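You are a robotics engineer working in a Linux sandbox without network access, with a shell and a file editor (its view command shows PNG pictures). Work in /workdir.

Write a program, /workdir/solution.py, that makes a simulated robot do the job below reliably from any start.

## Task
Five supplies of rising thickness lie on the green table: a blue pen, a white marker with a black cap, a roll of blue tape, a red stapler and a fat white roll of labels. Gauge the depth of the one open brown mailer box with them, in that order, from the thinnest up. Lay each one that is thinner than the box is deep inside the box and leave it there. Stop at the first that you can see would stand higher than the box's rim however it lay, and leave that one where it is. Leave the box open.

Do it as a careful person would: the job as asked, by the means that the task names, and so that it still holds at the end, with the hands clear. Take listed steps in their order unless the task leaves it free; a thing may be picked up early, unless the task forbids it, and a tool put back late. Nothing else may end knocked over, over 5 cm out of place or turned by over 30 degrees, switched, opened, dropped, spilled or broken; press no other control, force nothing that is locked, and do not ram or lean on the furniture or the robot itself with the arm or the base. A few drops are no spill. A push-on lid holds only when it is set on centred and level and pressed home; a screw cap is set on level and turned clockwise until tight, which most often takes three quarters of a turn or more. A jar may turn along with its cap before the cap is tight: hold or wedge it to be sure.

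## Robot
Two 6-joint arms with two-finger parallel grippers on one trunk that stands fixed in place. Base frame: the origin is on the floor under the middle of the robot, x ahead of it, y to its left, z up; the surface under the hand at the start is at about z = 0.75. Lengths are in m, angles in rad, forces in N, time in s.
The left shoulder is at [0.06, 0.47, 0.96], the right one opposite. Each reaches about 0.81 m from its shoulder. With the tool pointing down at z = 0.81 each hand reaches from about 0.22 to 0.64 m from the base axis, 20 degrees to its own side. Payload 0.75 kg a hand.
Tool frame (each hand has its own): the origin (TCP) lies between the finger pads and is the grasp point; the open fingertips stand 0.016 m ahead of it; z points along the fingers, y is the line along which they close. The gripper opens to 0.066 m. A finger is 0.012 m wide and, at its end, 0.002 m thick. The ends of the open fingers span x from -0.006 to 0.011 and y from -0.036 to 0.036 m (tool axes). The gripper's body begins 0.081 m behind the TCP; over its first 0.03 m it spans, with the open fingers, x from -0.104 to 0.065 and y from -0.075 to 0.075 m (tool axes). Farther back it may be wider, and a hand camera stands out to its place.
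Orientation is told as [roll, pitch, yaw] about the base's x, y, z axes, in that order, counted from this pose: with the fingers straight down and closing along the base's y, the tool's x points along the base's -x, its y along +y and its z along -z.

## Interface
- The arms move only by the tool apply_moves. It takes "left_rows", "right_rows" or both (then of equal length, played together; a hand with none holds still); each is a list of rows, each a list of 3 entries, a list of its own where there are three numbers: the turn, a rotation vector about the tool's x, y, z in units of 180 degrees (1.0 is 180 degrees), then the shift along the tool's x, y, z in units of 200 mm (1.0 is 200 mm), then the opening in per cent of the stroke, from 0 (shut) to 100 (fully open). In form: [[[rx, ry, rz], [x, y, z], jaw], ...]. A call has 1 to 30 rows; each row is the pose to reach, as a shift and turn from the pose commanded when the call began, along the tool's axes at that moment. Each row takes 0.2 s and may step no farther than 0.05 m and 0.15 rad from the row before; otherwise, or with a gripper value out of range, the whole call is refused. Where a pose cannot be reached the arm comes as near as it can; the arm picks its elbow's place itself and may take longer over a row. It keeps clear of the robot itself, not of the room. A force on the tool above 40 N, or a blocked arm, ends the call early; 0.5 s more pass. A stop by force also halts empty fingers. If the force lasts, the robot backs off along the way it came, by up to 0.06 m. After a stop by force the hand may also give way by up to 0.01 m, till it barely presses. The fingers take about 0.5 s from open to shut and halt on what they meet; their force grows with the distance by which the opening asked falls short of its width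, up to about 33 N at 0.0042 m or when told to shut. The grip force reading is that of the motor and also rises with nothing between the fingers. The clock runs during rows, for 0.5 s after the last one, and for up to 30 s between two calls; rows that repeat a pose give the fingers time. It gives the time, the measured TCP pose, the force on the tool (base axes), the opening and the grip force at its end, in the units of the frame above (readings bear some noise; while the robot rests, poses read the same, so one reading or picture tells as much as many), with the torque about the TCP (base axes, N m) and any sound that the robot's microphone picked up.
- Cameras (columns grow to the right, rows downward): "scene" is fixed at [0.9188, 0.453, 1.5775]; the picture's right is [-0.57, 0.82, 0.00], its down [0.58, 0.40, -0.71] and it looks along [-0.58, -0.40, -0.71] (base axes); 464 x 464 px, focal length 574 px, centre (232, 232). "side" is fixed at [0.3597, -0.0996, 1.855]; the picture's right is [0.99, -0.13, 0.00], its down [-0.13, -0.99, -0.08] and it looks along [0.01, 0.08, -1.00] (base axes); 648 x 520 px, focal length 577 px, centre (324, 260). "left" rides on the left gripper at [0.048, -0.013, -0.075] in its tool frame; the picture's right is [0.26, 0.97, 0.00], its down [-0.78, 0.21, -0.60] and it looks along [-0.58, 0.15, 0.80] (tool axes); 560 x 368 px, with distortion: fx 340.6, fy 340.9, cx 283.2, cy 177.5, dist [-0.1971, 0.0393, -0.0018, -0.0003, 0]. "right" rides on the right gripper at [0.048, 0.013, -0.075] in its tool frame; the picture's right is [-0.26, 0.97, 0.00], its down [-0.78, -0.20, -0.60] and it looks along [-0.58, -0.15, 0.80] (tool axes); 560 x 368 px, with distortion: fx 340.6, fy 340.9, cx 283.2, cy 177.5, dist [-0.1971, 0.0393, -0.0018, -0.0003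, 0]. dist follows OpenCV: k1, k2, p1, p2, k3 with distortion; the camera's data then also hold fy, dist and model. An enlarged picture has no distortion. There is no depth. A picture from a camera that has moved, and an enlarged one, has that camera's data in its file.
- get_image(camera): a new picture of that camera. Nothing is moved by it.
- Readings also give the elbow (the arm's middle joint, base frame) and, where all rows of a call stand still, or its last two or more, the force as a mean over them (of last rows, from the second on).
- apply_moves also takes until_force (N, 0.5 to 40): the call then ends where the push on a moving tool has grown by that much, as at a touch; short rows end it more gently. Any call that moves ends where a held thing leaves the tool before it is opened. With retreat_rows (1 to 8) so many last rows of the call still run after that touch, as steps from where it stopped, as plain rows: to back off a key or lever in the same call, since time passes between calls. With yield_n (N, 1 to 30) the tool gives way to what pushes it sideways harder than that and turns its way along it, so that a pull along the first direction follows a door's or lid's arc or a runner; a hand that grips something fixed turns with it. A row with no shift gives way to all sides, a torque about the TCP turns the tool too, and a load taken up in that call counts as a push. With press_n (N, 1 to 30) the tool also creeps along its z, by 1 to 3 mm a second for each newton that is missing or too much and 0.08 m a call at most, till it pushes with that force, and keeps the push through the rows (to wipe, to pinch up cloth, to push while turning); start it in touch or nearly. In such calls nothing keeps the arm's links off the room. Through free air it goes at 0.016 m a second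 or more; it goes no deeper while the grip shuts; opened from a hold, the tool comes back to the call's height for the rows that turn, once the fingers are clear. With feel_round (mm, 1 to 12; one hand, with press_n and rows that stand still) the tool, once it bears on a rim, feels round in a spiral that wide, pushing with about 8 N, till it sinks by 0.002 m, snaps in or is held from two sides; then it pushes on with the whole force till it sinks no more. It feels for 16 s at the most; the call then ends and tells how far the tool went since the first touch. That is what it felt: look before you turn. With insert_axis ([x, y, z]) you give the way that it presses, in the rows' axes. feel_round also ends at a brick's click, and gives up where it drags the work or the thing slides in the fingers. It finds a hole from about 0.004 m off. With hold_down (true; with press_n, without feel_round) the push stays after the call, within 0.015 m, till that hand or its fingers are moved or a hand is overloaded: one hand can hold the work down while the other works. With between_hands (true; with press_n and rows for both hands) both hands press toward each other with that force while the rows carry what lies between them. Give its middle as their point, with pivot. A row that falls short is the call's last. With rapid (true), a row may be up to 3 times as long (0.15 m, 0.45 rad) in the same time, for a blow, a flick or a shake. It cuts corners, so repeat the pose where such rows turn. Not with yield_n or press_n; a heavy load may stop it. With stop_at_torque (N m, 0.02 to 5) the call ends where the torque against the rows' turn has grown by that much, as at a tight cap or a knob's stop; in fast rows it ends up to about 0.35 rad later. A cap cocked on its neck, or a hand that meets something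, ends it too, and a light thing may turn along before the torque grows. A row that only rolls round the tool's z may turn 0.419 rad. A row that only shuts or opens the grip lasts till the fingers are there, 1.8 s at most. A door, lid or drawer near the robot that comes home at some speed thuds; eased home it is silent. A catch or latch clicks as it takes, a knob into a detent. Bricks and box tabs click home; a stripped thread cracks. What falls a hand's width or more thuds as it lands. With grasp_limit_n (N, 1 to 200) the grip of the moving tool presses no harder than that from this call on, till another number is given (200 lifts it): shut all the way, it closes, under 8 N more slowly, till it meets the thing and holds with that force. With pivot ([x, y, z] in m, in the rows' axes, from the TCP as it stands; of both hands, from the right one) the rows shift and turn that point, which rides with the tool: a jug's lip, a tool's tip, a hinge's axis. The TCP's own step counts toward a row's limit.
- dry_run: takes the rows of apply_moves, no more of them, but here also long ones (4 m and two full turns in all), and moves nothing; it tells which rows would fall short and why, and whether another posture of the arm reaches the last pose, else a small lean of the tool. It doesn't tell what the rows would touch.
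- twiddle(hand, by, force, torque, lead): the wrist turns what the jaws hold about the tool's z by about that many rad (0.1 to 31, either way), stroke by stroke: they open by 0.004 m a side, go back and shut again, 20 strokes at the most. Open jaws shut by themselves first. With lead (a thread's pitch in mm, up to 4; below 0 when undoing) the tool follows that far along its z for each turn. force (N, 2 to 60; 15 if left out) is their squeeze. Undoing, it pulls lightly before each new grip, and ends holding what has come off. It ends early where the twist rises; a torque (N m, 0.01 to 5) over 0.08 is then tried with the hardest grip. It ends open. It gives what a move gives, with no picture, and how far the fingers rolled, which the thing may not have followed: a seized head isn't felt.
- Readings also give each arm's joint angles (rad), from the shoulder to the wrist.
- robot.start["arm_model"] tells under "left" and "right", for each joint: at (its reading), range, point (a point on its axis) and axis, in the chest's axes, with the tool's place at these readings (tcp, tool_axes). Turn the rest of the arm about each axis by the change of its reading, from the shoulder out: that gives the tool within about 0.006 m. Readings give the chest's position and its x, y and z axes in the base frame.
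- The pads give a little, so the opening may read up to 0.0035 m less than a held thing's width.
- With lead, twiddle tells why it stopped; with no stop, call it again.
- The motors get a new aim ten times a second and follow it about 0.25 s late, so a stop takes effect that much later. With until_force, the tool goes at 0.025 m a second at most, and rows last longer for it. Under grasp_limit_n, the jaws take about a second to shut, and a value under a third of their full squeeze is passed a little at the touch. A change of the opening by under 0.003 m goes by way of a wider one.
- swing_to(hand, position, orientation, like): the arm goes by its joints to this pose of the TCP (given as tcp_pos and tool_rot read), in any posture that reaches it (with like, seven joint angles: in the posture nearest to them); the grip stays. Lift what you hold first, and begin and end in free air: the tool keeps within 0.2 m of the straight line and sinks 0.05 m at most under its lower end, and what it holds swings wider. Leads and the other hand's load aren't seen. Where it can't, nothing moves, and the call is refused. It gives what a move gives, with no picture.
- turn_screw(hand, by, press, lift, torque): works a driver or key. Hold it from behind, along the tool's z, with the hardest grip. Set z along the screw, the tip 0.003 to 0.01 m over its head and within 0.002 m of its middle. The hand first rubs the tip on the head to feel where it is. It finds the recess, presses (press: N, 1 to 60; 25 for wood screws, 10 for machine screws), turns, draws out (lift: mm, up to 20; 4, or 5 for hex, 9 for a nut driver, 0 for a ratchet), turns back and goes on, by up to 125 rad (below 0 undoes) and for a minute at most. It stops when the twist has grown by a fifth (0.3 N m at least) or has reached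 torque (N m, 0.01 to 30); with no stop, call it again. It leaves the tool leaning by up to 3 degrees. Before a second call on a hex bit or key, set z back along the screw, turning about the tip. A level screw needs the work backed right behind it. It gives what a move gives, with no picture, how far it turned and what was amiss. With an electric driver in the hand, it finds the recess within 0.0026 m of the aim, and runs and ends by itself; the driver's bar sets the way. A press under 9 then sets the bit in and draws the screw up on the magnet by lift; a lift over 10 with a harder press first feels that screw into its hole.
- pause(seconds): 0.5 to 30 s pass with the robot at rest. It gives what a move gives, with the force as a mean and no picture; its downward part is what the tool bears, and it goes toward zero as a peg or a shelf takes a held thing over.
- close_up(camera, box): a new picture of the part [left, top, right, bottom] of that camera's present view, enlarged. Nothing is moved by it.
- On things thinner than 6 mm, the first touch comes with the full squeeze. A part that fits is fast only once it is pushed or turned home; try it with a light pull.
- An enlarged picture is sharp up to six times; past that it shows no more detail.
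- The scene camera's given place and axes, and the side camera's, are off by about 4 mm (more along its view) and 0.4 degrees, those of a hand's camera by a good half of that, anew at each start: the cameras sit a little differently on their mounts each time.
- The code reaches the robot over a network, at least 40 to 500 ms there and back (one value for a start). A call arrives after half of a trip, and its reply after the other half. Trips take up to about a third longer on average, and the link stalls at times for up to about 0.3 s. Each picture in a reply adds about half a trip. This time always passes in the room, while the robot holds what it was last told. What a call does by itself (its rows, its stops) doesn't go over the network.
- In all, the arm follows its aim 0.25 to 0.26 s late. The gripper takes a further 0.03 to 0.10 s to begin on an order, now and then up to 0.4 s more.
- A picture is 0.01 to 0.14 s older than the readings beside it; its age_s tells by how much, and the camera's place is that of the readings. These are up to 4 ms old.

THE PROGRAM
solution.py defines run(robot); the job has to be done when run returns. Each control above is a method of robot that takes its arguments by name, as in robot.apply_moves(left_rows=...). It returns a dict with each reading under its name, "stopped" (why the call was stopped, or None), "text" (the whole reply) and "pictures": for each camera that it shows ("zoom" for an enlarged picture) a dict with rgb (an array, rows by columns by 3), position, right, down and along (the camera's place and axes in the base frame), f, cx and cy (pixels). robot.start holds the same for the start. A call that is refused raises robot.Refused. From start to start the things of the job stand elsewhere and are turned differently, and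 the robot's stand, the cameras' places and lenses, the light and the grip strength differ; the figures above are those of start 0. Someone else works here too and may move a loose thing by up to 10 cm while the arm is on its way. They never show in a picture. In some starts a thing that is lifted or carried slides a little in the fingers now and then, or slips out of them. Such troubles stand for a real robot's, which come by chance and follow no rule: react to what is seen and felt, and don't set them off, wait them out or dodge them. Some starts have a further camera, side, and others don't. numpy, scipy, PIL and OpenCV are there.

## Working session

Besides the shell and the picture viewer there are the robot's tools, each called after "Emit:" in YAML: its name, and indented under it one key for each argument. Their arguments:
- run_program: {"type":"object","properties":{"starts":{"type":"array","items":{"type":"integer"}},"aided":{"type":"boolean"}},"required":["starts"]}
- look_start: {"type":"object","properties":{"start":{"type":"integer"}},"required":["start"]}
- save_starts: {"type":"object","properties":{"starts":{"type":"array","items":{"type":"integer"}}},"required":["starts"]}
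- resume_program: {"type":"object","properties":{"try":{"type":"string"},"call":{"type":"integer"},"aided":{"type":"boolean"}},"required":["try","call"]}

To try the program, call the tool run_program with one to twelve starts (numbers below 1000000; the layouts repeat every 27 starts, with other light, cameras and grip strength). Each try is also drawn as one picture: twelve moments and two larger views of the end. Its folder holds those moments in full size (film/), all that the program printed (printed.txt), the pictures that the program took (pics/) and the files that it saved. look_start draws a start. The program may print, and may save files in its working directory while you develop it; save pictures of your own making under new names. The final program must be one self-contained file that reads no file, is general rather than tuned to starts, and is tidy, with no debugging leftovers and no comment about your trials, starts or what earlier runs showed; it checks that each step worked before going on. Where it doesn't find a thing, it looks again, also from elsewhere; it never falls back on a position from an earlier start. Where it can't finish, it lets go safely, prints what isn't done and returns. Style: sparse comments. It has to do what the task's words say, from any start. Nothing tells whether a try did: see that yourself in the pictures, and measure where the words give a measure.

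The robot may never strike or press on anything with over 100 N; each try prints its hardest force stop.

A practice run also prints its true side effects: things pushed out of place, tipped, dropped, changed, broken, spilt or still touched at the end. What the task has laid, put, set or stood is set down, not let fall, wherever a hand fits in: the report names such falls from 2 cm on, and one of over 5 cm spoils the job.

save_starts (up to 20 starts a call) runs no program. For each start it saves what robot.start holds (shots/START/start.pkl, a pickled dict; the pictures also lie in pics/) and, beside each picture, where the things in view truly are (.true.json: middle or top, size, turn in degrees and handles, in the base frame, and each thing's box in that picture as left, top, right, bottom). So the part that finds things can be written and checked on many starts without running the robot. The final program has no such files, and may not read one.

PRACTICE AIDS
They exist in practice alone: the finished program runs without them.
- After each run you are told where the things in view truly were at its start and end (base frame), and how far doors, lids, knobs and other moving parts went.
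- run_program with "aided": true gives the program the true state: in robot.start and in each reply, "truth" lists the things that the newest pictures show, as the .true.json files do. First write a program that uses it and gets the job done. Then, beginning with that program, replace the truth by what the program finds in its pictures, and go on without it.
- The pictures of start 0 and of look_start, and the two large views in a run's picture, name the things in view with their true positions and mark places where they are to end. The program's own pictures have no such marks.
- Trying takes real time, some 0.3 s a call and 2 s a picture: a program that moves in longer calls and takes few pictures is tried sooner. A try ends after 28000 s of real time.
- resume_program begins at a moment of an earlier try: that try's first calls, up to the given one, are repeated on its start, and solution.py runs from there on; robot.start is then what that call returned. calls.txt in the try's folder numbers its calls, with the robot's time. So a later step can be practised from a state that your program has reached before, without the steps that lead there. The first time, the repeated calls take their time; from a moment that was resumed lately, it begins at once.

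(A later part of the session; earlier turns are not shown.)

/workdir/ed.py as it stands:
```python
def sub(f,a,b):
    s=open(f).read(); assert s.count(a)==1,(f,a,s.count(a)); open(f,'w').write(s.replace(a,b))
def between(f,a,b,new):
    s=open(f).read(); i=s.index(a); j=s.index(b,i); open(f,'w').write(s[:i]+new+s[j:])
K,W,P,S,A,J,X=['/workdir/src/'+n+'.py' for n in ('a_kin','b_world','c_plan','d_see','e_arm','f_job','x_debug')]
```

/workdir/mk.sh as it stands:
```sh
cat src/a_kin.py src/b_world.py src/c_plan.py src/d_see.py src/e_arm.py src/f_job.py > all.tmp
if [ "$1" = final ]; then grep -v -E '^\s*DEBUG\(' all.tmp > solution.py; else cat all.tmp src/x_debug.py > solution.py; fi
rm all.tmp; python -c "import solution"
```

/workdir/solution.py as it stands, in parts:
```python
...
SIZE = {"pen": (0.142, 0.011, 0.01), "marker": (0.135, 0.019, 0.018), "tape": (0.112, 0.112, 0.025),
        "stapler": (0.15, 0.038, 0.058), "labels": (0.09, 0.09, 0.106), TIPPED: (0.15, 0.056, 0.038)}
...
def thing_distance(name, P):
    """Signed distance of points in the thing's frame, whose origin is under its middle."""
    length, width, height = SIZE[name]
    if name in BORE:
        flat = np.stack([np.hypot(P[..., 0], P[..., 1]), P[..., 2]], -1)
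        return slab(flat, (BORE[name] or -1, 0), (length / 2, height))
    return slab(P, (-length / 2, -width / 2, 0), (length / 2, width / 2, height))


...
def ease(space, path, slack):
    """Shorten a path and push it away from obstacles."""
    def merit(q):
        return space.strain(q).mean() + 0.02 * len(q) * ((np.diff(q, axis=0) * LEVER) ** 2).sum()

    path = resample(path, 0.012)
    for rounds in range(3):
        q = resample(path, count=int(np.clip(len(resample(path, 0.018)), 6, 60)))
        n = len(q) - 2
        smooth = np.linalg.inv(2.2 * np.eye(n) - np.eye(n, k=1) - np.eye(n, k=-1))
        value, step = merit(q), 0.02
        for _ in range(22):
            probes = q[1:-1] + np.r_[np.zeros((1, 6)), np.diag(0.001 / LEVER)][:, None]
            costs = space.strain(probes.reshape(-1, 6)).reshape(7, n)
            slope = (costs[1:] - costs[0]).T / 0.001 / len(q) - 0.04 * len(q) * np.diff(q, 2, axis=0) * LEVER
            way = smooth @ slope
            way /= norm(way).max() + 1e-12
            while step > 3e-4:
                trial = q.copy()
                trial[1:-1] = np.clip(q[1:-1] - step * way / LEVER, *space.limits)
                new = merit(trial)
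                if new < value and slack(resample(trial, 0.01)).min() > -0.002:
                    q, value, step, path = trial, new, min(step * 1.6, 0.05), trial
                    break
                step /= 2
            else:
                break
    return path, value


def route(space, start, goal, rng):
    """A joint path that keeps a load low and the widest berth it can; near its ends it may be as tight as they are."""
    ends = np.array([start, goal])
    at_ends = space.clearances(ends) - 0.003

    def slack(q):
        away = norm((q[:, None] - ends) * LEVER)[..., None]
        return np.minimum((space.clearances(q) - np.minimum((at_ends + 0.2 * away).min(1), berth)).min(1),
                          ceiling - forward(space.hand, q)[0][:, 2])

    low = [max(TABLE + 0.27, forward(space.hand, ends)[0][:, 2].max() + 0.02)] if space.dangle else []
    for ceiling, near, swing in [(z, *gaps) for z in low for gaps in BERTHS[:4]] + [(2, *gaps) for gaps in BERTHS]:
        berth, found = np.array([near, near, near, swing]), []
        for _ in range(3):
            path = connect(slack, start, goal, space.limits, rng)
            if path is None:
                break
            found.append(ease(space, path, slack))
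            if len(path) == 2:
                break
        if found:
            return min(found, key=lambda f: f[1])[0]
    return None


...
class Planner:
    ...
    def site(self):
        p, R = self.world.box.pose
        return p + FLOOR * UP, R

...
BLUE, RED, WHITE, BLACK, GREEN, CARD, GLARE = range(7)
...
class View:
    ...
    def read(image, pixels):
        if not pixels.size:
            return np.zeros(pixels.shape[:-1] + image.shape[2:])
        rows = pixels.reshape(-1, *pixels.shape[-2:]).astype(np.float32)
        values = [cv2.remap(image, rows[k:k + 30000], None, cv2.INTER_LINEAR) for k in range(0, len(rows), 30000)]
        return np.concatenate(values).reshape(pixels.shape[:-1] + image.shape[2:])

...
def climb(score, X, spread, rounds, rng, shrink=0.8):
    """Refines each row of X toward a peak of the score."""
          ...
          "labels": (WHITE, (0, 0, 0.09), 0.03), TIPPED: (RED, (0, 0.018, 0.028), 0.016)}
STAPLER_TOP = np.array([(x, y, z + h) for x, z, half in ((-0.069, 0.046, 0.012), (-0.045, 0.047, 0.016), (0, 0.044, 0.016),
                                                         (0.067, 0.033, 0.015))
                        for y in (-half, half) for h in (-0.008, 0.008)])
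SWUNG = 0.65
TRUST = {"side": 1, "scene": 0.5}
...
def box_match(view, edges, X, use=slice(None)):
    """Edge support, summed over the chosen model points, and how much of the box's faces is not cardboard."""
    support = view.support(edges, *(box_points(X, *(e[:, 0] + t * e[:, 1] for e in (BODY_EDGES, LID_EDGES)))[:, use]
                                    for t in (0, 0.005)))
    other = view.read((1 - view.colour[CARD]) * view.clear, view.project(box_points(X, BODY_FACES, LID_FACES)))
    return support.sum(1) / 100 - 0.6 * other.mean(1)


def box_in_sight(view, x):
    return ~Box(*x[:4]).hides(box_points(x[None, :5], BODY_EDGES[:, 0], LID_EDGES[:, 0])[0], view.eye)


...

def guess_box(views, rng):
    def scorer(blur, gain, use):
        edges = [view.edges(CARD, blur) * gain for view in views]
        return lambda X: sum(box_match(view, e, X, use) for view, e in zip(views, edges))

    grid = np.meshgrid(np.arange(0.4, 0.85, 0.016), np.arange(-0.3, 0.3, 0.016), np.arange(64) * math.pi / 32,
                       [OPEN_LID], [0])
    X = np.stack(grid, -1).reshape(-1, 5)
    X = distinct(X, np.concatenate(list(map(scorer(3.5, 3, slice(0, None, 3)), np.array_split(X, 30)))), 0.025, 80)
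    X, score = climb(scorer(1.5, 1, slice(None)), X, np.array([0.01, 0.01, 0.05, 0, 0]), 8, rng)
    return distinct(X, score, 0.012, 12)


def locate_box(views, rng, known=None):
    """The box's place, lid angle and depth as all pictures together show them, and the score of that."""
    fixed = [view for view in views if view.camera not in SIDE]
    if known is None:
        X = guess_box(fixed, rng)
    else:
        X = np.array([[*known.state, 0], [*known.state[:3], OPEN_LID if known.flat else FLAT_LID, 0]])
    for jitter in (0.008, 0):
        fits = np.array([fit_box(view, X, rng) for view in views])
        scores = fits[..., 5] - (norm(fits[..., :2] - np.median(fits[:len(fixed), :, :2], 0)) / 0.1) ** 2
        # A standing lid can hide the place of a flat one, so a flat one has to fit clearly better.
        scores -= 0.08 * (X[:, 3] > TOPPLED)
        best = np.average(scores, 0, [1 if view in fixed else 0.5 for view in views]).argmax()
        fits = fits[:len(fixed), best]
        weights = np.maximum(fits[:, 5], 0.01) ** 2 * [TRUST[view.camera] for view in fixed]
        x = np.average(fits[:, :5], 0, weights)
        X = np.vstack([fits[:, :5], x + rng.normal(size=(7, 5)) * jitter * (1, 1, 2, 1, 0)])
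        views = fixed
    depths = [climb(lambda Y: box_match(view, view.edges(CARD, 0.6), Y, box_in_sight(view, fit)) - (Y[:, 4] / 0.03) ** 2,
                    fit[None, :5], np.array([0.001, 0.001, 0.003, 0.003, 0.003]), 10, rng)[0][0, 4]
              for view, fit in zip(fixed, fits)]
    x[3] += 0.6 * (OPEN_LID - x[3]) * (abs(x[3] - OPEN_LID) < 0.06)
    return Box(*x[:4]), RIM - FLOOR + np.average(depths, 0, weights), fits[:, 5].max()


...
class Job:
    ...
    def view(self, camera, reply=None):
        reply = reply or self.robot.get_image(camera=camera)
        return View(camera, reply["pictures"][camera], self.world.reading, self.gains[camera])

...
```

```bash
cd /workdir && python - <<'E'
from ed import *
import re
s=open(W).read(); s=re.sub(r'\btrial\b','moved',s).replace('for rounds in range(3)','for _ in range(3)'); open(W,'w').write(s)
sub(P,'''    length, width, height = SIZE[name]
    R = site[1]''','''    length, _, height = SIZE[name]
    R = site[1]''')
between(S,'STAPLER_TOP = ','SWUNG =','''STAPLER_TOP = np.array([(x, y, z + h) for x, z, half in ((-0.069, 0.046, 0.012), (-0.045, 0.047, 0.016),
                                                         (0, 0.044, 0.016), (0.067, 0.033, 0.015))
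                        for y in (-half, half) for h in (-0.008, 0.008)])
''')
between(S,'    depths = [climb(','    x[3] += 0.6','''    depths = [rim_offset(view, fit, rng) for view, fit in zip(fixed, fits)]
''')
sub(S,'''def guess_box(views, rng):''','''def rim_offset(view, fit, rng):
    """How much higher than the model's the rim is in this picture."""
    edges, use = view.edges(CARD, 0.6), box_in_sight(view, fit)
    return climb(lambda Y: box_match(view, edges, Y, use) - (Y[:, 4] / 0.03) ** 2, fit[None, :5],
                 np.array([0.001, 0.001, 0.003, 0.003, 0.003]), 10, rng)[0][0, 4]


def guess_box(views, rng):''')
s=open(K).read()
if not s.startswith('"""'): open(K,'w').write('"""Gauges an open mailer box by laying supplies in it, from the thinnest up, as long as they stay below its rim."""\n'+s)
E
sh mk.sh final && awk 'length>120{print FILENAME":"NR": "length": "$0}' solution.py; grep -n "^ *#" solution.py | cut -c1-150; sed -n '/^class Job/,$p' solution.py | sed -n '45,68p;/def lay/,/def holder/p;/def stow/,$p'
```

```text
47:# ---------------------------------------------------------------- arms
145:# ---------------------------------------------------------------- things
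153:# A stapler that has fallen on its side counts as a thing of its own, with its lever toward +y.
333:# ---------------------------------------------------------------- paths
494:# ---------------------------------------------------------------- grasps and places
496:# A carry is one row of numbers: which hand, how it grips, and how the thing lies when let go.
786:# ---------------------------------------------------------------- pictures
920:# ---------------------------------------------------------------- finding the things
922:# A contour sample: centre, tangent, outward direction, half sizes and rounding of its section, colour, weight.
954:# A point of one colour by which a thing is first noticed, and how wide the thing is there.
1084:    # The stapler may be seen end-on and fill the picture, so its red area is compared instead of its outline.
1145:# ---------------------------------------------------------------- finding the box
1232:        # A standing lid can hide the place of a flat one, so a flat one has to fit clearly better.
1245:# ---------------------------------------------------------------- motion
1503:# ---------------------------------------------------------------- the job
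1711:        # A thing held at a steep slope is let down further, so that it rests on its low end.
1723:        # The box is light: fingers that bear on its floor as they open would drag it along.
1728:        # A stapler that has slid down in the fingers reaches the floor early.
1739:            # The lower finger has pressed the base down, and is drawn out level from under the lever.
1781:                    # What has fallen into the box is laid anew, if the hand can get at it there.
        """Looks for these things, the unmistakable ones first; returns those that were seen."""
        seen = set()
        for name in ("tape", "stapler", "labels", "marker", "pen"):
            if name in names:
                found = [(*identify(form, views, self.rng, self.world.box, self.belief), form)
                         for form in (HEAVY if name in HEAVY else [name])]
                x, evidence, form = max(found, key=lambda option: option[1] - 0.1 * (option[2] == TIPPED))
                if evidence > (0.45 if name in SPAN else 0.2):
                    self.world.put(form, flat_pose(*x[:3], FLOOR if self.world.box.inset(x[:3]) > 0 else TABLE))
                    seen.add(name)
                elif x is not None:
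                    self.hints.append(x[:2])
            if name in seen or name not in names:
                for view in views:
                    view.cover(outline(name, state_of(self.world.things[name])))
        return seen

    def withdraw(self):
        """Parks the arms, one that stands behind the lid last."""
        for arm in sorted(self.arms.values(), key=lambda arm: arm.way_back is not None):
            arm.park()

    def survey(self, wanted):
        """Finds the box and the things with the arms out of the way."""
    def lay(self, name, arm, insist=False):
        self.check_hold(name, arm)
        (p, R), pose, rest, sink = laying(name, self.carry, self.site)
        self.trying, boxed = (p, R), rest[0][2] > TABLE
        if not (boxed and self.committed(arm)):
            self.bring(arm, p, R, boxed)
        self.check_hold(name, arm)
        if not insist and self.find_box([self.view(camera) for camera in self.fixed], keep=True):
            raise Change("the box has moved")
        arm.swing = name != TIPPED and swing_of(name, self.view(arm.hand), arm.pose, arm.load[1], self.rng)
        arc = arm.arc(p, R, rest[0][2]) if arm.swing else None
        # A thing held at a steep slope is let down further, so that it rests on its low end.
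        beyond = arm.room_below(p, R) if sink > 0.022 else 0
        if arc is not None:
            arm.unswing(arc)
        elif boxed and abs(arm.swing) > SWUNG:
            print(f"The {name} has swung in the fingers: gripping it anew.")
            self.carry, self.site = self.planner.onto_table(name, self.planner.plans[name], self.carry)[0]
            return self.lay(name, arm)
        else:
            arm.go(arm.above(p, R, 0.03), R)
            arm.squeeze = LOOSE if arm.swing or beyond > 0.005 else FIRM
        arm.swing = 0
        # The box is light: fingers that bear on its floor as they open would drag it along.
        short = arm.lower(p + 0.004 * UP, R, beyond, 0.004) if boxed else arm.lower(p, R, 0.004)
        self.check_hold(name, arm)
        balls = thing_spheres(name)
        on_others = (self.world.loose_distance(placed(balls, pose), (name,)) - balls[:, 3]).min() < 0.012
        # A stapler that has slid down in the fingers reaches the floor early.
        leeway = 0.035 if not boxed else 0.022 if on_others else 0.05 if name in HEAVY else 0.015
        if short > leeway and not insist:
            raise Trouble(f"the {name} met something before it was down")
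        arm.load, self.world.things[name] = None, rest
        if boxed:
            self.laid.add(name)
        else:
            self.planner.relays[name] += 1
        arm.grip(LET_GO[name])
        if name == TIPPED:
            # The lower finger has pressed the base down, and is drawn out level from under the lever.
            self.world.put("stapler", rest)
            arm.line(arm.pose[0] + 0.055 * pose[1][:, 2] * (1, 1, 0), R)
            return False
        arm.rise(SIZE[name][2] - tip_height(name, self.carry) + 0.012)
        return self.follow(name, arm, 0.035) and self.in_box(name)

    def holder(self):
    def stow(self, names):
        """Brings the first of these things into the box; tells whether it is seen lying there."""
        name, setbacks, regrips = names[0], 0, 0
        for _ in range(ATTEMPTS):
            try:
                arm, self.trying = self.holder(), None
                if arm:
                    setbacks += 1
                    committed = self.committed(arm)
                    if arm.load[0] == name and (setbacks % 3 or committed):
                        self.carry, self.site = self.planner.replan(names, self.carry, committed)
                    else:
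                        self.carry, self.site = self.planner.onto_table(arm.load[0], held=self.carry)[0]
                else:
                    self.survey([name])
                    inside, form = self.in_box(name), TIPPED if TIPPED in self.world.things else name
                    if inside and (form in self.laid or regrips == 2):
                        return True
                    carry, self.site = self.planner.plan(names) if form == name else self.planner.onto_table(form)[0]
                    self.carry, regrips = carry.copy(), regrips + inside
                    # What has fallen into the box is laid anew, if the hand can get at it there.
                    if inside and self.effort(form) > RECKLESS / 2:
                        return True
                    self.pick(form)
                arm = self.holder()
                if self.lay(arm.load[0], arm):
                    return True
            except Trouble as trouble:
                if isinstance(trouble, Missing) and not self.looks:
                    break
                print(f"Trying again: {trouble}.")
                if self.trying and not isinstance(trouble, (Change, Halt)):
                    self.planner.failures.append(self.trying)
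                self.recover()
        return False

    def work(self):
        """Returns what is not done."""
        self.find_box([self.view(camera, self.robot.start) for camera in self.gains])
        fitting = list(takewhile(lambda name: min(SIZE[name]) < self.depth and name in SPAN, ORDER))
        print(f"The box is {self.depth * 1000:.0f} mm deep: it takes the {', '.join(fitting)}.")
        for k in range(len(fitting)):
            if not self.stow(fitting[k:]):
                return fitting[k:]
        self.survey([])
        return [name for name in fitting if not self.in_box(name)]

    def finish(self):
        """Sets down what is still held and takes the hands away."""
        for _ in range(4):
            try:
                arm = self.holder()
                if arm:
                    self.carry, self.site = self.planner.onto_table(arm.load[0], held=self.carry)[0]
                    self.lay(arm.load[0], arm, insist=True)
                return self.withdraw()
            except Trouble:
                self.recover()


def run(robot):
    job = Job(robot)
    try:
        left_out = job.work()
        print("Not done: not in the box: " + ", ".join(left_out) if left_out else "Done.")
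    except Exception as trouble:
        print(f"Not done: {trouble}.")
    if job.world.box:
        job.finish()
```

Emit:
run_program:
  starts: [300,301,302,303,305,306,307,308,309,310,311]

```text
start 300: the program ran to its end; ended at 515 s after 195 calls; force stops 4, the hardest at 40 N; side effects: none; picture: runs/047_start300/film.png
truly, at the start (base frame, m): pen middle [0.329, 0.115, 0.755], turned -45.0 degrees; mailer box top [0.67, -0.006, 0.753], turned 89.0 degrees; marker pen middle [0.408, -0.096, 0.759], turned 179.0 degrees; masking tape middle [0.37, 0.3, 0.762], turned 113.0 degrees; stapler middle [0.304, -0.224, 0.766], turned -15.0 degrees; mailer box lid middle [0.463, -0.001, 0.97], turned to 112.2 degrees (shut 0.0, open 112.0); front flap middle [0.395, 0.0, 1.148], turned to 90.0 degrees (shut 0.0, open 90.0); dust flap middle [0.491, -0.169, 0.981], turned to 0.0 degrees (shut 0.0, open 60.0); dust flap middle [0.498, 0.165, 0.981], turned to 0.0 degrees (shut 0.0, open 60.0); stapler arm middle [0.305, -0.224, 0.791], turned to -0.0 degrees (shut 0.0, open 9.0); label roll middle [0.37, -0.369, 0.803], turned -90.0 degrees; mailer box middle [0.669, -0.006, 0.792], turned 89.0 degrees
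truly, at the end (base frame, m): pen middle [0.623, 0.077, 0.758], turned 175.0 degrees; mailer box top [0.669, -0.007, 0.753], turned 89.0 degrees; marker pen middle [0.595, -0.074, 0.762], turned 38.0 degrees; masking tape middle [0.667, 0.06, 0.771], turned -87.0 degrees; stapler middle [0.691, -0.046, 0.769], turned 50.0 degrees; label roll middle [0.37, -0.369, 0.803], turned -90.0 degrees; front flap middle [0.389, 0.0, 1.146], turned to 90.1 degrees (shut 0.0, open 90.0); dust flap middle [0.488, -0.17, 0.981], turned to -0.4 degrees (shut 0.0, open 60.0); dust flap middle [0.495, 0.165, 0.981], turned to 0.7 degrees (shut 0.0, open 60.0); mailer box lid middle [0.46, -0.002, 0.969], turned to 113.1 degrees (shut 0.0, open 112.0)
truly, parts that move: mailer box lid turns from 0 (shut) to 112 (open) degrees: 112.2 at the start, 112.2 to 113.1 on the way, 113.1 at the end; front flap turns from 0 (shut) to 90 (open) degrees: 90 at the start, 90 to 90.1 on the way, 90.1 at the end; dust flap turns from 0 (shut) to 60 (open) degrees: 0 at the start, 0 to 0.1 on the way, 0.1 at the end; dust flap turns from 0 (shut) to 60 (open) degrees: 0 at the start, 0 to 0.2 on the way, 0.2 at the end; stapler arm turns from 0 (shut) to 9 (open) degrees: -0 at the start, -0 to 0.8 on the way, -0 at the end; front flap turns from 0 (shut) to 90 (open) degrees: 0 at the start, 0 to 0 on the way, 0 at the end; front flap turns from 0 (shut) to 90 (open) degrees: 90 at the start, 90 to 90 on the way, 90 at the end; mailer box lid turns from 0 (shut) to 112 (open) degrees: 112.2 at the start, 112.2 to 112.2 on the way, 112.2 at the end
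The box is 79 mm deep: it takes the pen, marker, tape, stapler.
Done.

start 301: the program ran to its end; ended at 449 s after 195 calls; force stops 0; side effects: none; picture: runs/047_start301/film.png
truly, at the start (base frame, m): pen middle [0.334, 0.108, 0.755], turned -26.0 degrees; mailer box top [0.662, 0.122, 0.753], turned -176.0 degrees; marker pen middle [0.282, -0.042, 0.759], turned 149.0 degrees; masking tape middle [0.306, 0.3, 0.762], turned 111.0 degrees; stapler middle [0.297, -0.21, 0.766], turned -156.0 degrees; dust flap middle [0.507, -0.064, 0.981], turned to 0.0 degrees (shut 0.0, open 60.0); stapler arm middle [0.296, -0.211, 0.791], turned to -0.0 degrees (shut 0.0, open 9.0); mailer box lid middle [0.676, -0.085, 0.97], turned to 112.2 degrees (shut 0.0, open 112.0); label roll middle [0.356, -0.35, 0.803], turned -90.0 degrees; front flap middle [0.68, -0.153, 1.148], turned to 90.0 degrees (shut 0.0, open 90.0); bagged grey top middle [0.579, -0.341, 0.783], turned -91.0 degrees; mailer box middle [0.662, 0.121, 0.792], turned -176.0 degrees; bagged light blue top middle [0.579, -0.372, 0.798], turned -88.0 degrees
truly, at the end (base frame, m): pen middle [0.591, 0.225, 0.757], turned 167.0 degrees; mailer box top [0.663, 0.121, 0.753], turned -176.0 degrees; marker pen middle [0.636, 0.051, 0.763], turned 13.0 degrees; masking tape middle [0.741, 0.208, 0.765], turned -155.0 degrees; stapler middle [0.616, 0.157, 0.769], turned -24.0 degrees; label roll middle [0.356, -0.35, 0.803], turned -90.0 degrees
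truly, parts that move: dust flap turns from 0 (shut) to 60 (open) degrees: 0 at the start, 0 to 0.2 on the way, 0.2 at the end; stapler arm turns from 0 (shut) to 9 (open) degrees: -0 at the start, -0 to 6.3 on the way, -0 at the end; mailer box lid turns from 0 (shut) to 112 (open) degrees: 112.2 at the start, 112.2 to 112.5 on the way, 112.5 at the end; front flap turns from 0 (shut) to 90 (open) degrees: 90 at the start, 0 to 90 on the way, 0 at the end; dust flap turns from 0 (shut) to 60 (open) degrees: 0 at the start, 0 to 0 on the way, 0 at the end; front flap turns from 0 (shut) to 90 (open) degrees: 90 at the start, 90 to 90 on the way, 90 at the end; dust flap turns from 0 (shut) to 60 (open) degrees: 0 at the start, 0 to 0 on the way, 0 at the end; front flap turns from 0 (shut) to 90 (open) degrees: 0 at the start, 0 to 0 on the way, 0 at the end
The box is 81 mm deep: it takes the pen, marker, tape, stapler.
Trying again: the stapler slipped out of the fingers.
Done.

start 302: the program ran to its end; ended at 347 s after 178 calls; force stops 1, the hardest at 46 N; side effects: none; picture: runs/047_start302/film.png
truly, at the start (base frame, m): pen middle [0.309, 0.099, 0.755], turned 63.0 degrees; mailer box top [0.637, 0.051, 0.753], turned -119.0 degrees; marker pen middle [0.322, -0.153, 0.759], turned -42.0 degrees; masking tape middle [0.32, 0.279, 0.762], turned -126.0 degrees; stapler middle [0.403, -0.289, 0.766], turned 172.0 degrees; stapler arm middle [0.402, -0.289, 0.791], turned to -0.0 degrees (shut 0.0, open 9.0); label roll middle [0.302, -0.4, 0.803], turned -90.0 degrees; mailer box middle [0.638, 0.051, 0.792], turned -119.0 degrees; dust flap middle [0.711, -0.18, 0.981], turned to 0.0 degrees (shut 0.0, open 60.0)
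truly, at the end (base frame, m): pen middle [0.615, 0.041, 0.758], turned 159.0 degrees; mailer box top [0.637, 0.051, 0.753], turned -119.0 degrees; marker pen middle [0.681, 0.132, 0.761], turned -32.0 degrees; masking tape middle [0.573, -0.025, 0.765], turned -47.0 degrees; stapler middle [0.612, 0.083, 0.769], turned 154.0 degrees; label roll middle [0.302, -0.4, 0.803], turned -90.0 degrees
truly, parts that move: stapler arm turns from 0 (shut) to 9 (open) degrees: -0 at the start, -0 to 8.7 on the way, -0 at the end; dust flap turns from 0 (shut) to 60 (open) degrees: 0 at the start, 0 to 0.2 on the way, 0.2 at the end; mailer box lid turns from 0 (shut) to 112 (open) degrees: 112.2 at the start, 112.2 to 112.5 on the way, 112.5 at the end; dust flap turns from 0 (shut) to 60 (open) degrees: 0 at the start, 0 to 0.2 on the way, 0.2 at the end; dust flap turns from 0 (shut) to 60 (open) degrees: 0 at the start, 0 to 0.2 on the way, 0.2 at the end; front flap turns from 0 (shut) to 90 (open) degrees: 0 at the start, 0 to 0 on the way, 0 at the end; front flap turns from 0 (shut) to 90 (open) degrees: 90 at the start, 90 to 90 on the way, 90 at the end; front flap turns from 0 (shut) to 90 (open) degrees: 0 at the start, 0 to 0 on the way, 0 at the end
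The box is 80 mm deep: it takes the pen, marker, tape, stapler.
Trying again: the right arm halted (stopped in row 6 (right hand): the force on the tool passed its limit at 46 N (the readings are from after the stop); the commanded pose is now the measured one).
Done.

start 303: the program ran to its end; ended at 431 s after 208 calls; force stops 0; side effects: none; picture: runs/047_start303/film.png
truly, at the start (base frame, m): pen middle [0.302, 0.006, 0.755], turned 104.0 degrees; mailer box top [0.6, -0.036, 0.753], turned -1.0 degrees; marker pen middle [0.277, -0.154, 0.759], turned -180.0 degrees; masking tape middle [0.381, 0.314, 0.762], turned -148.0 degrees; stapler middle [0.371, -0.307, 0.766], turned -156.0 degrees; dust flap middle [0.437, 0.143, 0.981], turned to 0.0 degrees (shut 0.0, open 60.0); stapler arm middle [0.37, -0.308, 0.791], turned to -0.0 degrees (shut 0.0, open 9.0); mailer box lid middle [0.605, 0.171, 0.97], turned to 112.2 degrees (shut 0.0, open 112.0); label roll middle [0.368, -0.45, 0.803], turned -90.0 degrees; front flap middle [0.606, 0.239, 1.148], turned to 90.0 degrees (shut 0.0, open 90.0); mailer box middle [0.6, -0.035, 0.792], turned -1.0 degrees; bagged grey top middle [0.579, -0.441, 0.783], turned -91.0 degrees; bagged light blue top middle [0.579, -0.472, 0.798], turned -88.0 degrees; bagged black top middle [0.607, -0.434, 0.764], turned -92.0 degrees; dust flap middle [0.771, 0.135, 0.981], turned to 0.0 degrees (shut 0.0, open 60.0)
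truly, at the end (base frame, m): pen middle [0.634, -0.09, 0.758], turned 48.0 degrees; mailer box top [0.6, -0.036, 0.753], turned -1.0 degrees; marker pen middle [0.543, 0.051, 0.761], turned -23.0 degrees; masking tape middle [0.644, -0.059, 0.772], turned -61.0 degrees; stapler middle [0.538, -0.079, 0.769], turned 83.0 degrees; dust flap middle [0.437, 0.144, 0.981], turned to 0.2 degrees (shut 0.0, open 60.0); label roll middle [0.368, -0.45, 0.803], turned -90.0 degrees
truly, parts that move: dust flap turns from 0 (shut) to 60 (open) degrees: 0 at the start, 0 to 0.1 on the way, 0.1 at the end; stapler arm turns from 0 (shut) to 9 (open) degrees: -0 at the start, -0 to 0.6 on the way, -0 at the end; mailer box lid turns from 0 (shut) to 112 (open) degrees: 112.2 at the start, 112.2 to 112.4 on the way, 112.4 at the end; front flap turns from 0 (shut) to 90 (open) degrees: 90 at the start, 0 to 90 on the way, 90 at the end; dust flap turns from 0 (shut) to 60 (open) degrees: 0 at the start, 0 to 0 on the way, 0 at the end; dust flap turns from 0 (shut) to 60 (open) degrees: 0 at the start, 0 to 0.2 on the way, 0.2 at the end; front flap turns from 0 (shut) to 90 (open) degrees: 0 at the start, 0 to 0 on the way, 0 at the end; front flap turns from 0 (shut) to 90 (open) degrees: 90 at the start, 90 to 90 on the way, 90 at the end
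The box is 79 mm deep: it takes the pen, marker, tape, stapler.
Trying again: the pen is not where it was seen.
Done.

start 305: the program ran to its end; ended at 429 s after 220 calls; force stops 0; side effects: none; picture: runs/047_start305/film.png
truly, at the start (base frame, m): pen middle [0.278, 0.147, 0.755], turned -21.0 degrees; mailer box top [0.599, -0.016, 0.753], turned 0.0 degrees; marker pen middle [0.337, -0.067, 0.759], turned -84.0 degrees; masking tape middle [0.331, 0.318, 0.762], turned 39.0 degrees; stapler middle [0.296, -0.245, 0.766], turned -148.0 degrees; dust flap middle [0.432, 0.159, 0.981], turned to 0.0 degrees (shut 0.0, open 60.0); stapler arm middle [0.295, -0.246, 0.791], turned to -0.0 degrees (shut 0.0, open 9.0); front flap middle [0.599, 0.259, 1.148], turned to 90.0 degrees (shut 0.0, open 90.0); mailer box lid middle [0.599, 0.191, 0.97], turned to 112.2 degrees (shut 0.0, open 112.0); mailer box middle [0.599, -0.015, 0.792], turned 0.0 degrees; label roll middle [0.269, -0.45, 0.803], turned -90.0 degrees; dust flap middle [0.766, 0.159, 0.981], turned to 0.0 degrees (shut 0.0, open 60.0); bagged navy top middle [0.617, 0.427, 0.782], turned -88.0 degrees; bagged grey top middle [0.579, -0.441, 0.783], turned -91.0 degrees
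truly, at the end (base frame, m): pen middle [0.491, -0.011, 0.759], turned -106.0 degrees; mailer box top [0.599, -0.019, 0.753], turned 0.0 degrees; marker pen middle [0.59, 0.042, 0.763], turned -10.0 degrees; masking tape middle [0.666, -0.068, 0.765], turned -43.0 degrees; stapler middle [0.542, -0.074, 0.769], turned 65.0 degrees; label roll middle [0.269, -0.45, 0.803], turned -90.0 degrees; dust flap middle [0.431, 0.157, 0.981], turned to 0.4 degrees (shut 0.0, open 60.0)
truly, parts that move: dust flap turns from 0 (shut) to 60 (open) degrees: 0 at the start, 0 to 0.1 on the way, 0.1 at the end; stapler arm turns from 0 (shut) to 9 (open) degrees: -0 at the start, -0 to 2.3 on the way, -0 at the end; front flap turns from 0 (shut) to 90 (open) degrees: 90 at the start, 0 to 90.1 on the way, 90.1 at the end; mailer box lid turns from 0 (shut) to 112 (open) degrees: 112.2 at the start, 112.2 to 112.8 on the way, 112.8 at the end; dust flap turns from 0 (shut) to 60 (open) degrees: 0 at the start, 0 to 0.1 on the way, 0.1 at the end; dust flap turns from 0 (shut) to 60 (open) degrees: 0 at the start, 0 to 0.4 on the way, 0.4 at the end; front flap turns from 0 (shut) to 90 (open) degrees: 0 at the start, 0 to 0 on the way, 0 at the end; front flap turns from 0 (shut) to 90 (open) degrees: 90 at the start, 90 to 90 on the way, 90 at the end
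The box is 80 mm deep: it takes the pen, marker, tape, stapler.
Trying again: the marker is not where it was seen.
Done.

start 306: the program ran to its end; ended at 708 s after 289 calls; force stops 0; side effects: none; picture: runs/047_start306/film.png
truly, at the start (base frame, m): pen middle [0.313, 0.076, 0.755], turned 15.0 degrees; mailer box top [0.684, -0.005, 0.753], turned 96.0 degrees; marker pen middle [0.406, -0.085, 0.759], turned 168.0 degrees; masking tape middle [0.297, 0.353, 0.762], turned -91.0 degrees; stapler middle [0.247, -0.288, 0.766], turned -47.0 degrees; front flap middle [0.41, -0.032, 1.148], turned to 90.0 degrees (shut 0.0, open 90.0); dust flap middle [0.493, 0.144, 0.981], turned to 0.0 degrees (shut 0.0, open 60.0); mailer box lid middle [0.478, -0.025, 0.97], turned to 112.2 degrees (shut 0.0, open 112.0); dust flap middle [0.526, -0.189, 0.981], turned to 0.0 degrees (shut 0.0, open 60.0); stapler arm middle [0.248, -0.289, 0.791], turned to -0.0 degrees (shut 0.0, open 9.0); label roll middle [0.353, -0.45, 0.803], turned -90.0 degrees
truly, at the end (base frame, m): pen middle [0.624, 0.06, 0.758], turned 130.0 degrees; mailer box top [0.687, -0.016, 0.753], turned 96.0 degrees; marker pen middle [0.686, -0.12, 0.763], turned 148.0 degrees; masking tape middle [0.725, -0.098, 0.775], turned 143.0 degrees; stapler middle [0.702, 0.035, 0.769], turned 129.0 degrees; label roll middle [0.353, -0.45, 0.803], turned -90.0 degrees; dust flap middle [0.492, 0.136, 0.98], turned to 5.1 degrees (shut 0.0, open 60.0); front flap middle [0.404, -0.044, 1.145], turned to 91.0 degrees (shut 0.0, open 90.0)
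truly, parts that move: front flap turns from 0 (shut) to 90 (open) degrees: 90 at the start, 90 to 91 on the way, 91 at the end; dust flap turns from 0 (shut) to 60 (open) degrees: 0 at the start, 0 to 1.6 on the way, 1.6 at the end; mailer box lid turns from 0 (shut) to 112 (open) degrees: 112.2 at the start, 111.5 to 113.7 on the way, 113.7 at the end; dust flap turns from 0 (shut) to 60 (open) degrees: 0 at the start, 0 to 2.5 on the way, 2.5 at the end; stapler arm turns from 0 (shut) to 9 (open) degrees: -0 at the start, -0 to 0.1 on the way, -0 at the end; dust flap turns from 0 (shut) to 60 (open) degrees: 0 at the start, 0 to 5.1 on the way, 5.1 at the end; front flap turns from 0 (shut) to 90 (open) degrees: 0 at the start, 0 to 0 on the way, 0 at the end; front flap turns from 0 (shut) to 90 (open) degrees: 0 at the start, 0 to 0 on the way, 0 at the end
The box is 79 mm deep: it takes the pen, marker, tape, stapler.
Done.

start 307: the program ran to its end; ended at 348 s after 170 calls; force stops 0; side effects: none; picture: runs/047_start307/film.png
truly, at the start (base frame, m): pen middle [0.355, -0.025, 0.755], turned -79.0 degrees; mailer box top [0.665, -0.145, 0.753], turned -94.0 degrees; marker pen middle [0.295, -0.197, 0.759], turned 32.0 degrees; masking tape middle [0.426, 0.233, 0.762], turned 108.0 degrees; stapler middle [0.306, -0.371, 0.766], turned 115.0 degrees; stapler arm middle [0.305, -0.37, 0.791], turned to -0.0 degrees (shut 0.0, open 9.0); mailer box middle [0.666, -0.145, 0.792], turned -94.0 degrees; label roll middle [0.284, -0.6, 0.803], turned -90.0 degrees
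truly, at the end (base frame, m): pen middle [0.727, -0.221, 0.757], turned -128.0 degrees; mailer box top [0.665, -0.145, 0.753], turned -94.0 degrees; marker pen middle [0.699, -0.216, 0.762], turned 58.0 degrees; masking tape middle [0.607, -0.051, 0.765], turned -25.0 degrees; stapler middle [0.624, -0.186, 0.769], turned 52.0 degrees
truly, parts that move: stapler arm turns from 0 (shut) to 9 (open) degrees: -0 at the start, -0 to -0 on the way, -0 at the end; mailer box lid turns from 0 (shut) to 112 (open) degrees: 112.2 at the start, 112.2 to 112.2 on the way, 112.2 at the end; dust flap turns from 0 (shut) to 60 (open) degrees: 0 at the start, 0 to 0.1 on the way, 0.1 at the end; front flap turns from 0 (shut) to 90 (open) degrees: 0 at the start, 0 to 0 on the way, 0 at the end; mailer box lid turns from 0 (shut) to 112 (open) degrees: -0 at the start, -0 to -0 on the way, -0 at the end; dust flap turns from 0 (shut) to 60 (open) degrees: 0 at the start, 0 to 0 on the way, 0 at the end; dust flap turns from 0 (shut) to 60 (open) degrees: 0 at the start, 0 to 0 on the way, 0 at the end; front flap turns from 0 (shut) to 90 (open) degrees: 0 at the start, 0 to 0 on the way, 0 at the end
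The box is 80 mm deep: it takes the pen, marker, tape, stapler.
Done.

start 308: the simulator could not run this start; take another

start 309: the program ran to its end; ended at 368 s after 168 calls; force stops 0; side effects: none; picture: runs/047_start309/film.png
truly, at the start (base frame, m): pen middle [0.268, 0.098, 0.755], turned -133.0 degrees; mailer box top [0.597, 0.003, 0.753], turned -124.0 degrees; marker pen middle [0.284, -0.059, 0.759], turned -158.0 degrees; masking tape middle [0.313, 0.33, 0.762], turned -163.0 degrees; stapler middle [0.28, -0.199, 0.766], turned 107.0 degrees; stapler arm middle [0.28, -0.198, 0.791], turned to -0.0 degrees (shut 0.0, open 9.0); dust flap middle [0.65, -0.233, 0.981], turned to 0.0 degrees (shut 0.0, open 60.0); mailer box middle [0.598, 0.002, 0.792], turned -124.0 degrees; label roll middle [0.233, -0.45, 0.803], turned -90.0 degrees; bagged navy top middle [0.617, 0.427, 0.782], turned -88.0 degrees; mailer box lid middle [0.77, -0.112, 0.97], turned to 112.2 degrees (shut 0.0, open 112.0)
truly, at the end (base frame, m): pen middle [0.493, -0.005, 0.759], turned -152.0 degrees; mailer box top [0.597, 0.003, 0.753], turned -124.0 degrees; marker pen middle [0.639, -0.107, 0.762], turned -123.0 degrees; masking tape middle [0.599, 0.099, 0.765], turned -85.0 degrees; stapler middle [0.592, -0.036, 0.769], turned 29.0 degrees; label roll middle [0.233, -0.45, 0.803], turned -90.0 degrees
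truly, parts that move: stapler arm turns from 0 (shut) to 9 (open) degrees: -0 at the start, -0 to -0 on the way, -0 at the end; dust flap turns from 0 (shut) to 60 (open) degrees: 0 at the start, 0 to 0.2 on the way, 0.2 at the end; mailer box lid turns from 0 (shut) to 112 (open) degrees: 112.2 at the start, 112.2 to 112.5 on the way, 112.5 at the end; dust flap turns from 0 (shut) to 60 (open) degrees: 0 at the start, 0 to 0.2 on the way, 0.2 at the end; dust flap turns from 0 (shut) to 60 (open) degrees: 0 at the start, 0 to 0.1 on the way, 0.1 at the end; front flap turns from 0 (shut) to 90 (open) degrees: 0 at the start, 0 to 0 on the way, 0 at the end; front flap turns from 0 (shut) to 90 (open) degrees: 90 at the start, 90 to 90 on the way, 90 at the end; front flap turns from 0 (shut) to 90 (open) degrees: 0 at the start, 0 to 0 on the way, 0 at the end
The box is 79 mm deep: it takes the pen, marker, tape, stapler.
Trying again: the right arm halted (stopped in row 8 (right hand): the held thing left the tool; the commanded pose is now the measured one).
Done.

start 310: the program ran to its end; ended at 336 s after 153 calls; force stops 0; side effects: none; picture: runs/047_start310/film.png
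truly, at the start (base frame, m): pen middle [0.34, 0.0, 0.755], turned -96.0 degrees; mailer box top [0.55, -0.018, 0.753], turned -84.0 degrees; marker pen middle [0.244, -0.05, 0.759], turned -117.0 degrees; masking tape middle [0.366, 0.359, 0.762], turned -55.0 degrees; stapler middle [0.257, -0.278, 0.766], turned 161.0 degrees; dust flap middle [0.709, 0.165, 0.981], turned to 0.0 degrees (shut 0.0, open 60.0); stapler arm middle [0.256, -0.278, 0.791], turned to -0.0 degrees (shut 0.0, open 9.0); mailer box middle [0.551, -0.018, 0.792], turned -84.0 degrees; bagged navy top middle [0.617, 0.427, 0.782], turned -88.0 degrees; mailer box lid middle [0.756, 0.002, 0.97], turned to 112.2 degrees (shut 0.0, open 112.0); label roll middle [0.271, -0.45, 0.803], turned -90.0 degrees; dust flap middle [0.741, -0.168, 0.981], turned to 0.0 degrees (shut 0.0, open 60.0); bagged checked shirt middle [0.672, 0.441, 0.763], turned -89.0 degrees
truly, at the end (base frame, m): pen middle [0.612, -0.095, 0.757], turned -140.0 degrees; mailer box top [0.55, -0.018, 0.753], turned -84.0 degrees; marker pen middle [0.607, 0.03, 0.761], turned -52.0 degrees; masking tape middle [0.486, 0.055, 0.765], turned 41.0 degrees; stapler middle [0.536, -0.068, 0.769], turned 47.0 degrees; label roll middle [0.271, -0.45, 0.803], turned -90.0 degrees
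truly, parts that move: dust flap turns from 0 (shut) to 60 (open) degrees: 0 at the start, 0 to 0.2 on the way, 0.2 at the end; stapler arm turns from 0 (shut) to 9 (open) degrees: -0 at the start, -0 to -0 on the way, -0 at the end; mailer box lid turns from 0 (shut) to 112 (open) degrees: 112.2 at the start, 112.2 to 112.5 on the way, 112.5 at the end; dust flap turns from 0 (shut) to 60 (open) degrees: 0 at the start, 0 to 0.1 on the way, 0.1 at the end; dust flap turns from 0 (shut) to 60 (open) degrees: 0 at the start, 0 to 0.1 on the way, 0.1 at the end; front flap turns from 0 (shut) to 90 (open) degrees: 0 at the start, 0 to 0 on the way, 0 at the end; front flap turns from 0 (shut) to 90 (open) degrees: 90 at the start, 90 to 90 on the way, 90 at the end; front flap turns from 0 (shut) to 90 (open) degrees: 0 at the start, 0 to 0 on the way, 0 at the end
The box is 80 mm deep: it takes the pen, marker, tape, stapler.
Trying again: the pen cannot be gripped as planned.
Done.

start 311: the program ran to its end; ended at 397 s after 160 calls; force stops 0; side effects: none; picture: runs/047_start311/film.png
truly, at the start (base frame, m): pen middle [0.325, 0.082, 0.755], turned 130.0 degrees; mailer box top [0.623, 0.059, 0.753], turned 163.0 degrees; marker pen middle [0.279, -0.075, 0.759], turned -31.0 degrees; masking tape middle [0.289, 0.373, 0.762], turned 21.0 degrees; stapler middle [0.374, -0.289, 0.766], turned 167.0 degrees; dust flap middle [0.412, -0.06, 0.981], turned to 0.0 degrees (shut 0.0, open 60.0); stapler arm middle [0.373, -0.289, 0.791], turned to -0.0 degrees (shut 0.0, open 9.0); mailer box lid middle [0.562, -0.139, 0.97], turned to 112.2 degrees (shut 0.0, open 112.0); front flap middle [0.543, -0.204, 1.148], turned to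 90.0 degrees (shut 0.0, open 90.0); label roll middle [0.32, -0.399, 0.803], turned -90.0 degrees; mailer box middle [0.623, 0.058, 0.792], turned 163.0 degrees; bagged navy top middle [0.617, 0.527, 0.782], turned -88.0 degrees; bagged grey top middle [0.579, -0.341, 0.783], turned -91.0 degrees
truly, at the end (base frame, m): pen middle [0.574, 0.003, 0.757], turned 173.0 degrees; mailer box top [0.627, 0.063, 0.753], turned 163.0 degrees; marker pen middle [0.563, 0.175, 0.762], turned 12.0 degrees; masking tape middle [0.604, 0.013, 0.772], turned 110.0 degrees; stapler middle [0.555, 0.108, 0.769], turned 15.0 degrees; label roll middle [0.32, -0.399, 0.803], turned -90.0 degrees; dust flap middle [0.412, -0.062, 0.98], turned to 0.6 degrees (shut 0.0, open 60.0)
truly, parts that move: dust flap turns from 0 (shut) to 60 (open) degrees: 0 at the start, 0 to 0.6 on the way, 0.6 at the end; stapler arm turns from 0 (shut) to 9 (open) degrees: -0 at the start, -0 to 1 on the way, -0 at the end; mailer box lid turns from 0 (shut) to 112 (open) degrees: 112.2 at the start, 112.2 to 115.1 on the way, 115.1 at the end; front flap turns from 0 (shut) to 90 (open) degrees: 90 at the start, 0 to 90.1 on the way, 90.1 at the end; dust flap turns from 0 (shut) to 60 (open) degrees: 0 at the start, 0 to 0.1 on the way, 0.1 at the end; dust flap turns from 0 (shut) to 60 (open) degrees: 0 at the start, 0 to 0.1 on the way, 0.1 at the end; front flap turns from 0 (shut) to 90 (open) degrees: 0 at the start, 0 to 0 on the way, 0 at the end; front flap turns from 0 (shut) to 90 (open) degrees: 90 at the start, 90 to 90 on the way, 90 at the end
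The box is 81 mm deep: it takes the pen, marker, tape, stapler.
Done.
```

```bash
cd /workdir && cp solution.py final_047.py && python - <<'E'
import cv2,glob,numpy as np
ims=[]
for d in sorted(glob.glob('runs/047_start3*')):
    P=sorted(glob.glob(d+'/pics/*_side.png')) or sorted(glob.glob(d+'/pics/*_scene.png'))
    if not P: continue
    im=cv2.resize(cv2.imread(P[-1]),(450,361),interpolation=cv2.INTER_AREA); cv2.putText(im,d[-3:],(4,18),0,.7,(255,0,255),2); ims.append(im)
while len(ims)%4: ims.append(0*ims[0])
cv2.imwrite('v/c2.png',np.vstack([np.hstack(ims[k:k+4]) for k in range(0,len(ims),4)]))
E
grep -n -v "apply_moves" runs/047_start302/calls.txt | tail -32 | tr '\n' ';'; ls runs/047_start302/pics | grep png | tail -24 | tr '\n' ' '; ls runs/047_start302/film
```

```text
52:52 117.9 s get_image;61:61 127.8 s get_image;64:64 139.0 s get_image;65:65 139.2 s get_image;67:67 147.3 s get_image;77:77 155.7 s get_image;82:82 176.1 s get_image;83:83 176.3 s get_image;84:84 176.9 s get_image;96:96 191.1 s get_image;99:99 204.7 s get_image;100:100 204.8 s get_image;102:102 214.1 s get_image;105:105 217.7 s swing_to;108:108 223.4 s get_image;109:109 223.6 s get_image;111:111 232.5 s get_image;122:122 242.6 s get_image;125:125 250.1 s get_image;126:126 250.3 s get_image;127:127 250.9 s get_image;140:140 263.2 s get_image;142:142 266.8 s get_image;143:143 266.9 s get_image;146:146 278.1 s get_image;154:154 285.1 s get_image;161:161 319.1 s get_image;162:162 319.3 s get_image;163:163 320.0 s get_image;173:173 330.5 s get_image;177:177 346.6 s get_image;178:178 346.8 s get_image;102_scene.png 103_left.png 116_left.png 120_side.png 121_scene.png 123_right.png 130_side.png 131_scene.png 133_right.png 145_right.png 149_side.png 150_scene.png 151_right.png 164_right.png 167_side.png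 168_scene.png 171_left.png 180_left.png 189_side.png 190_scene.png 191_left.png 201_left.png 206_side.png 207_scene.png 00_0s.png
01_30s.png
02_55s.png
03_78s.png
04_105s.png
05_136s.png
06_166s.png
07_200s.png
08_235s.png
09_267s.png
10_319s.png
11_347s.png
```

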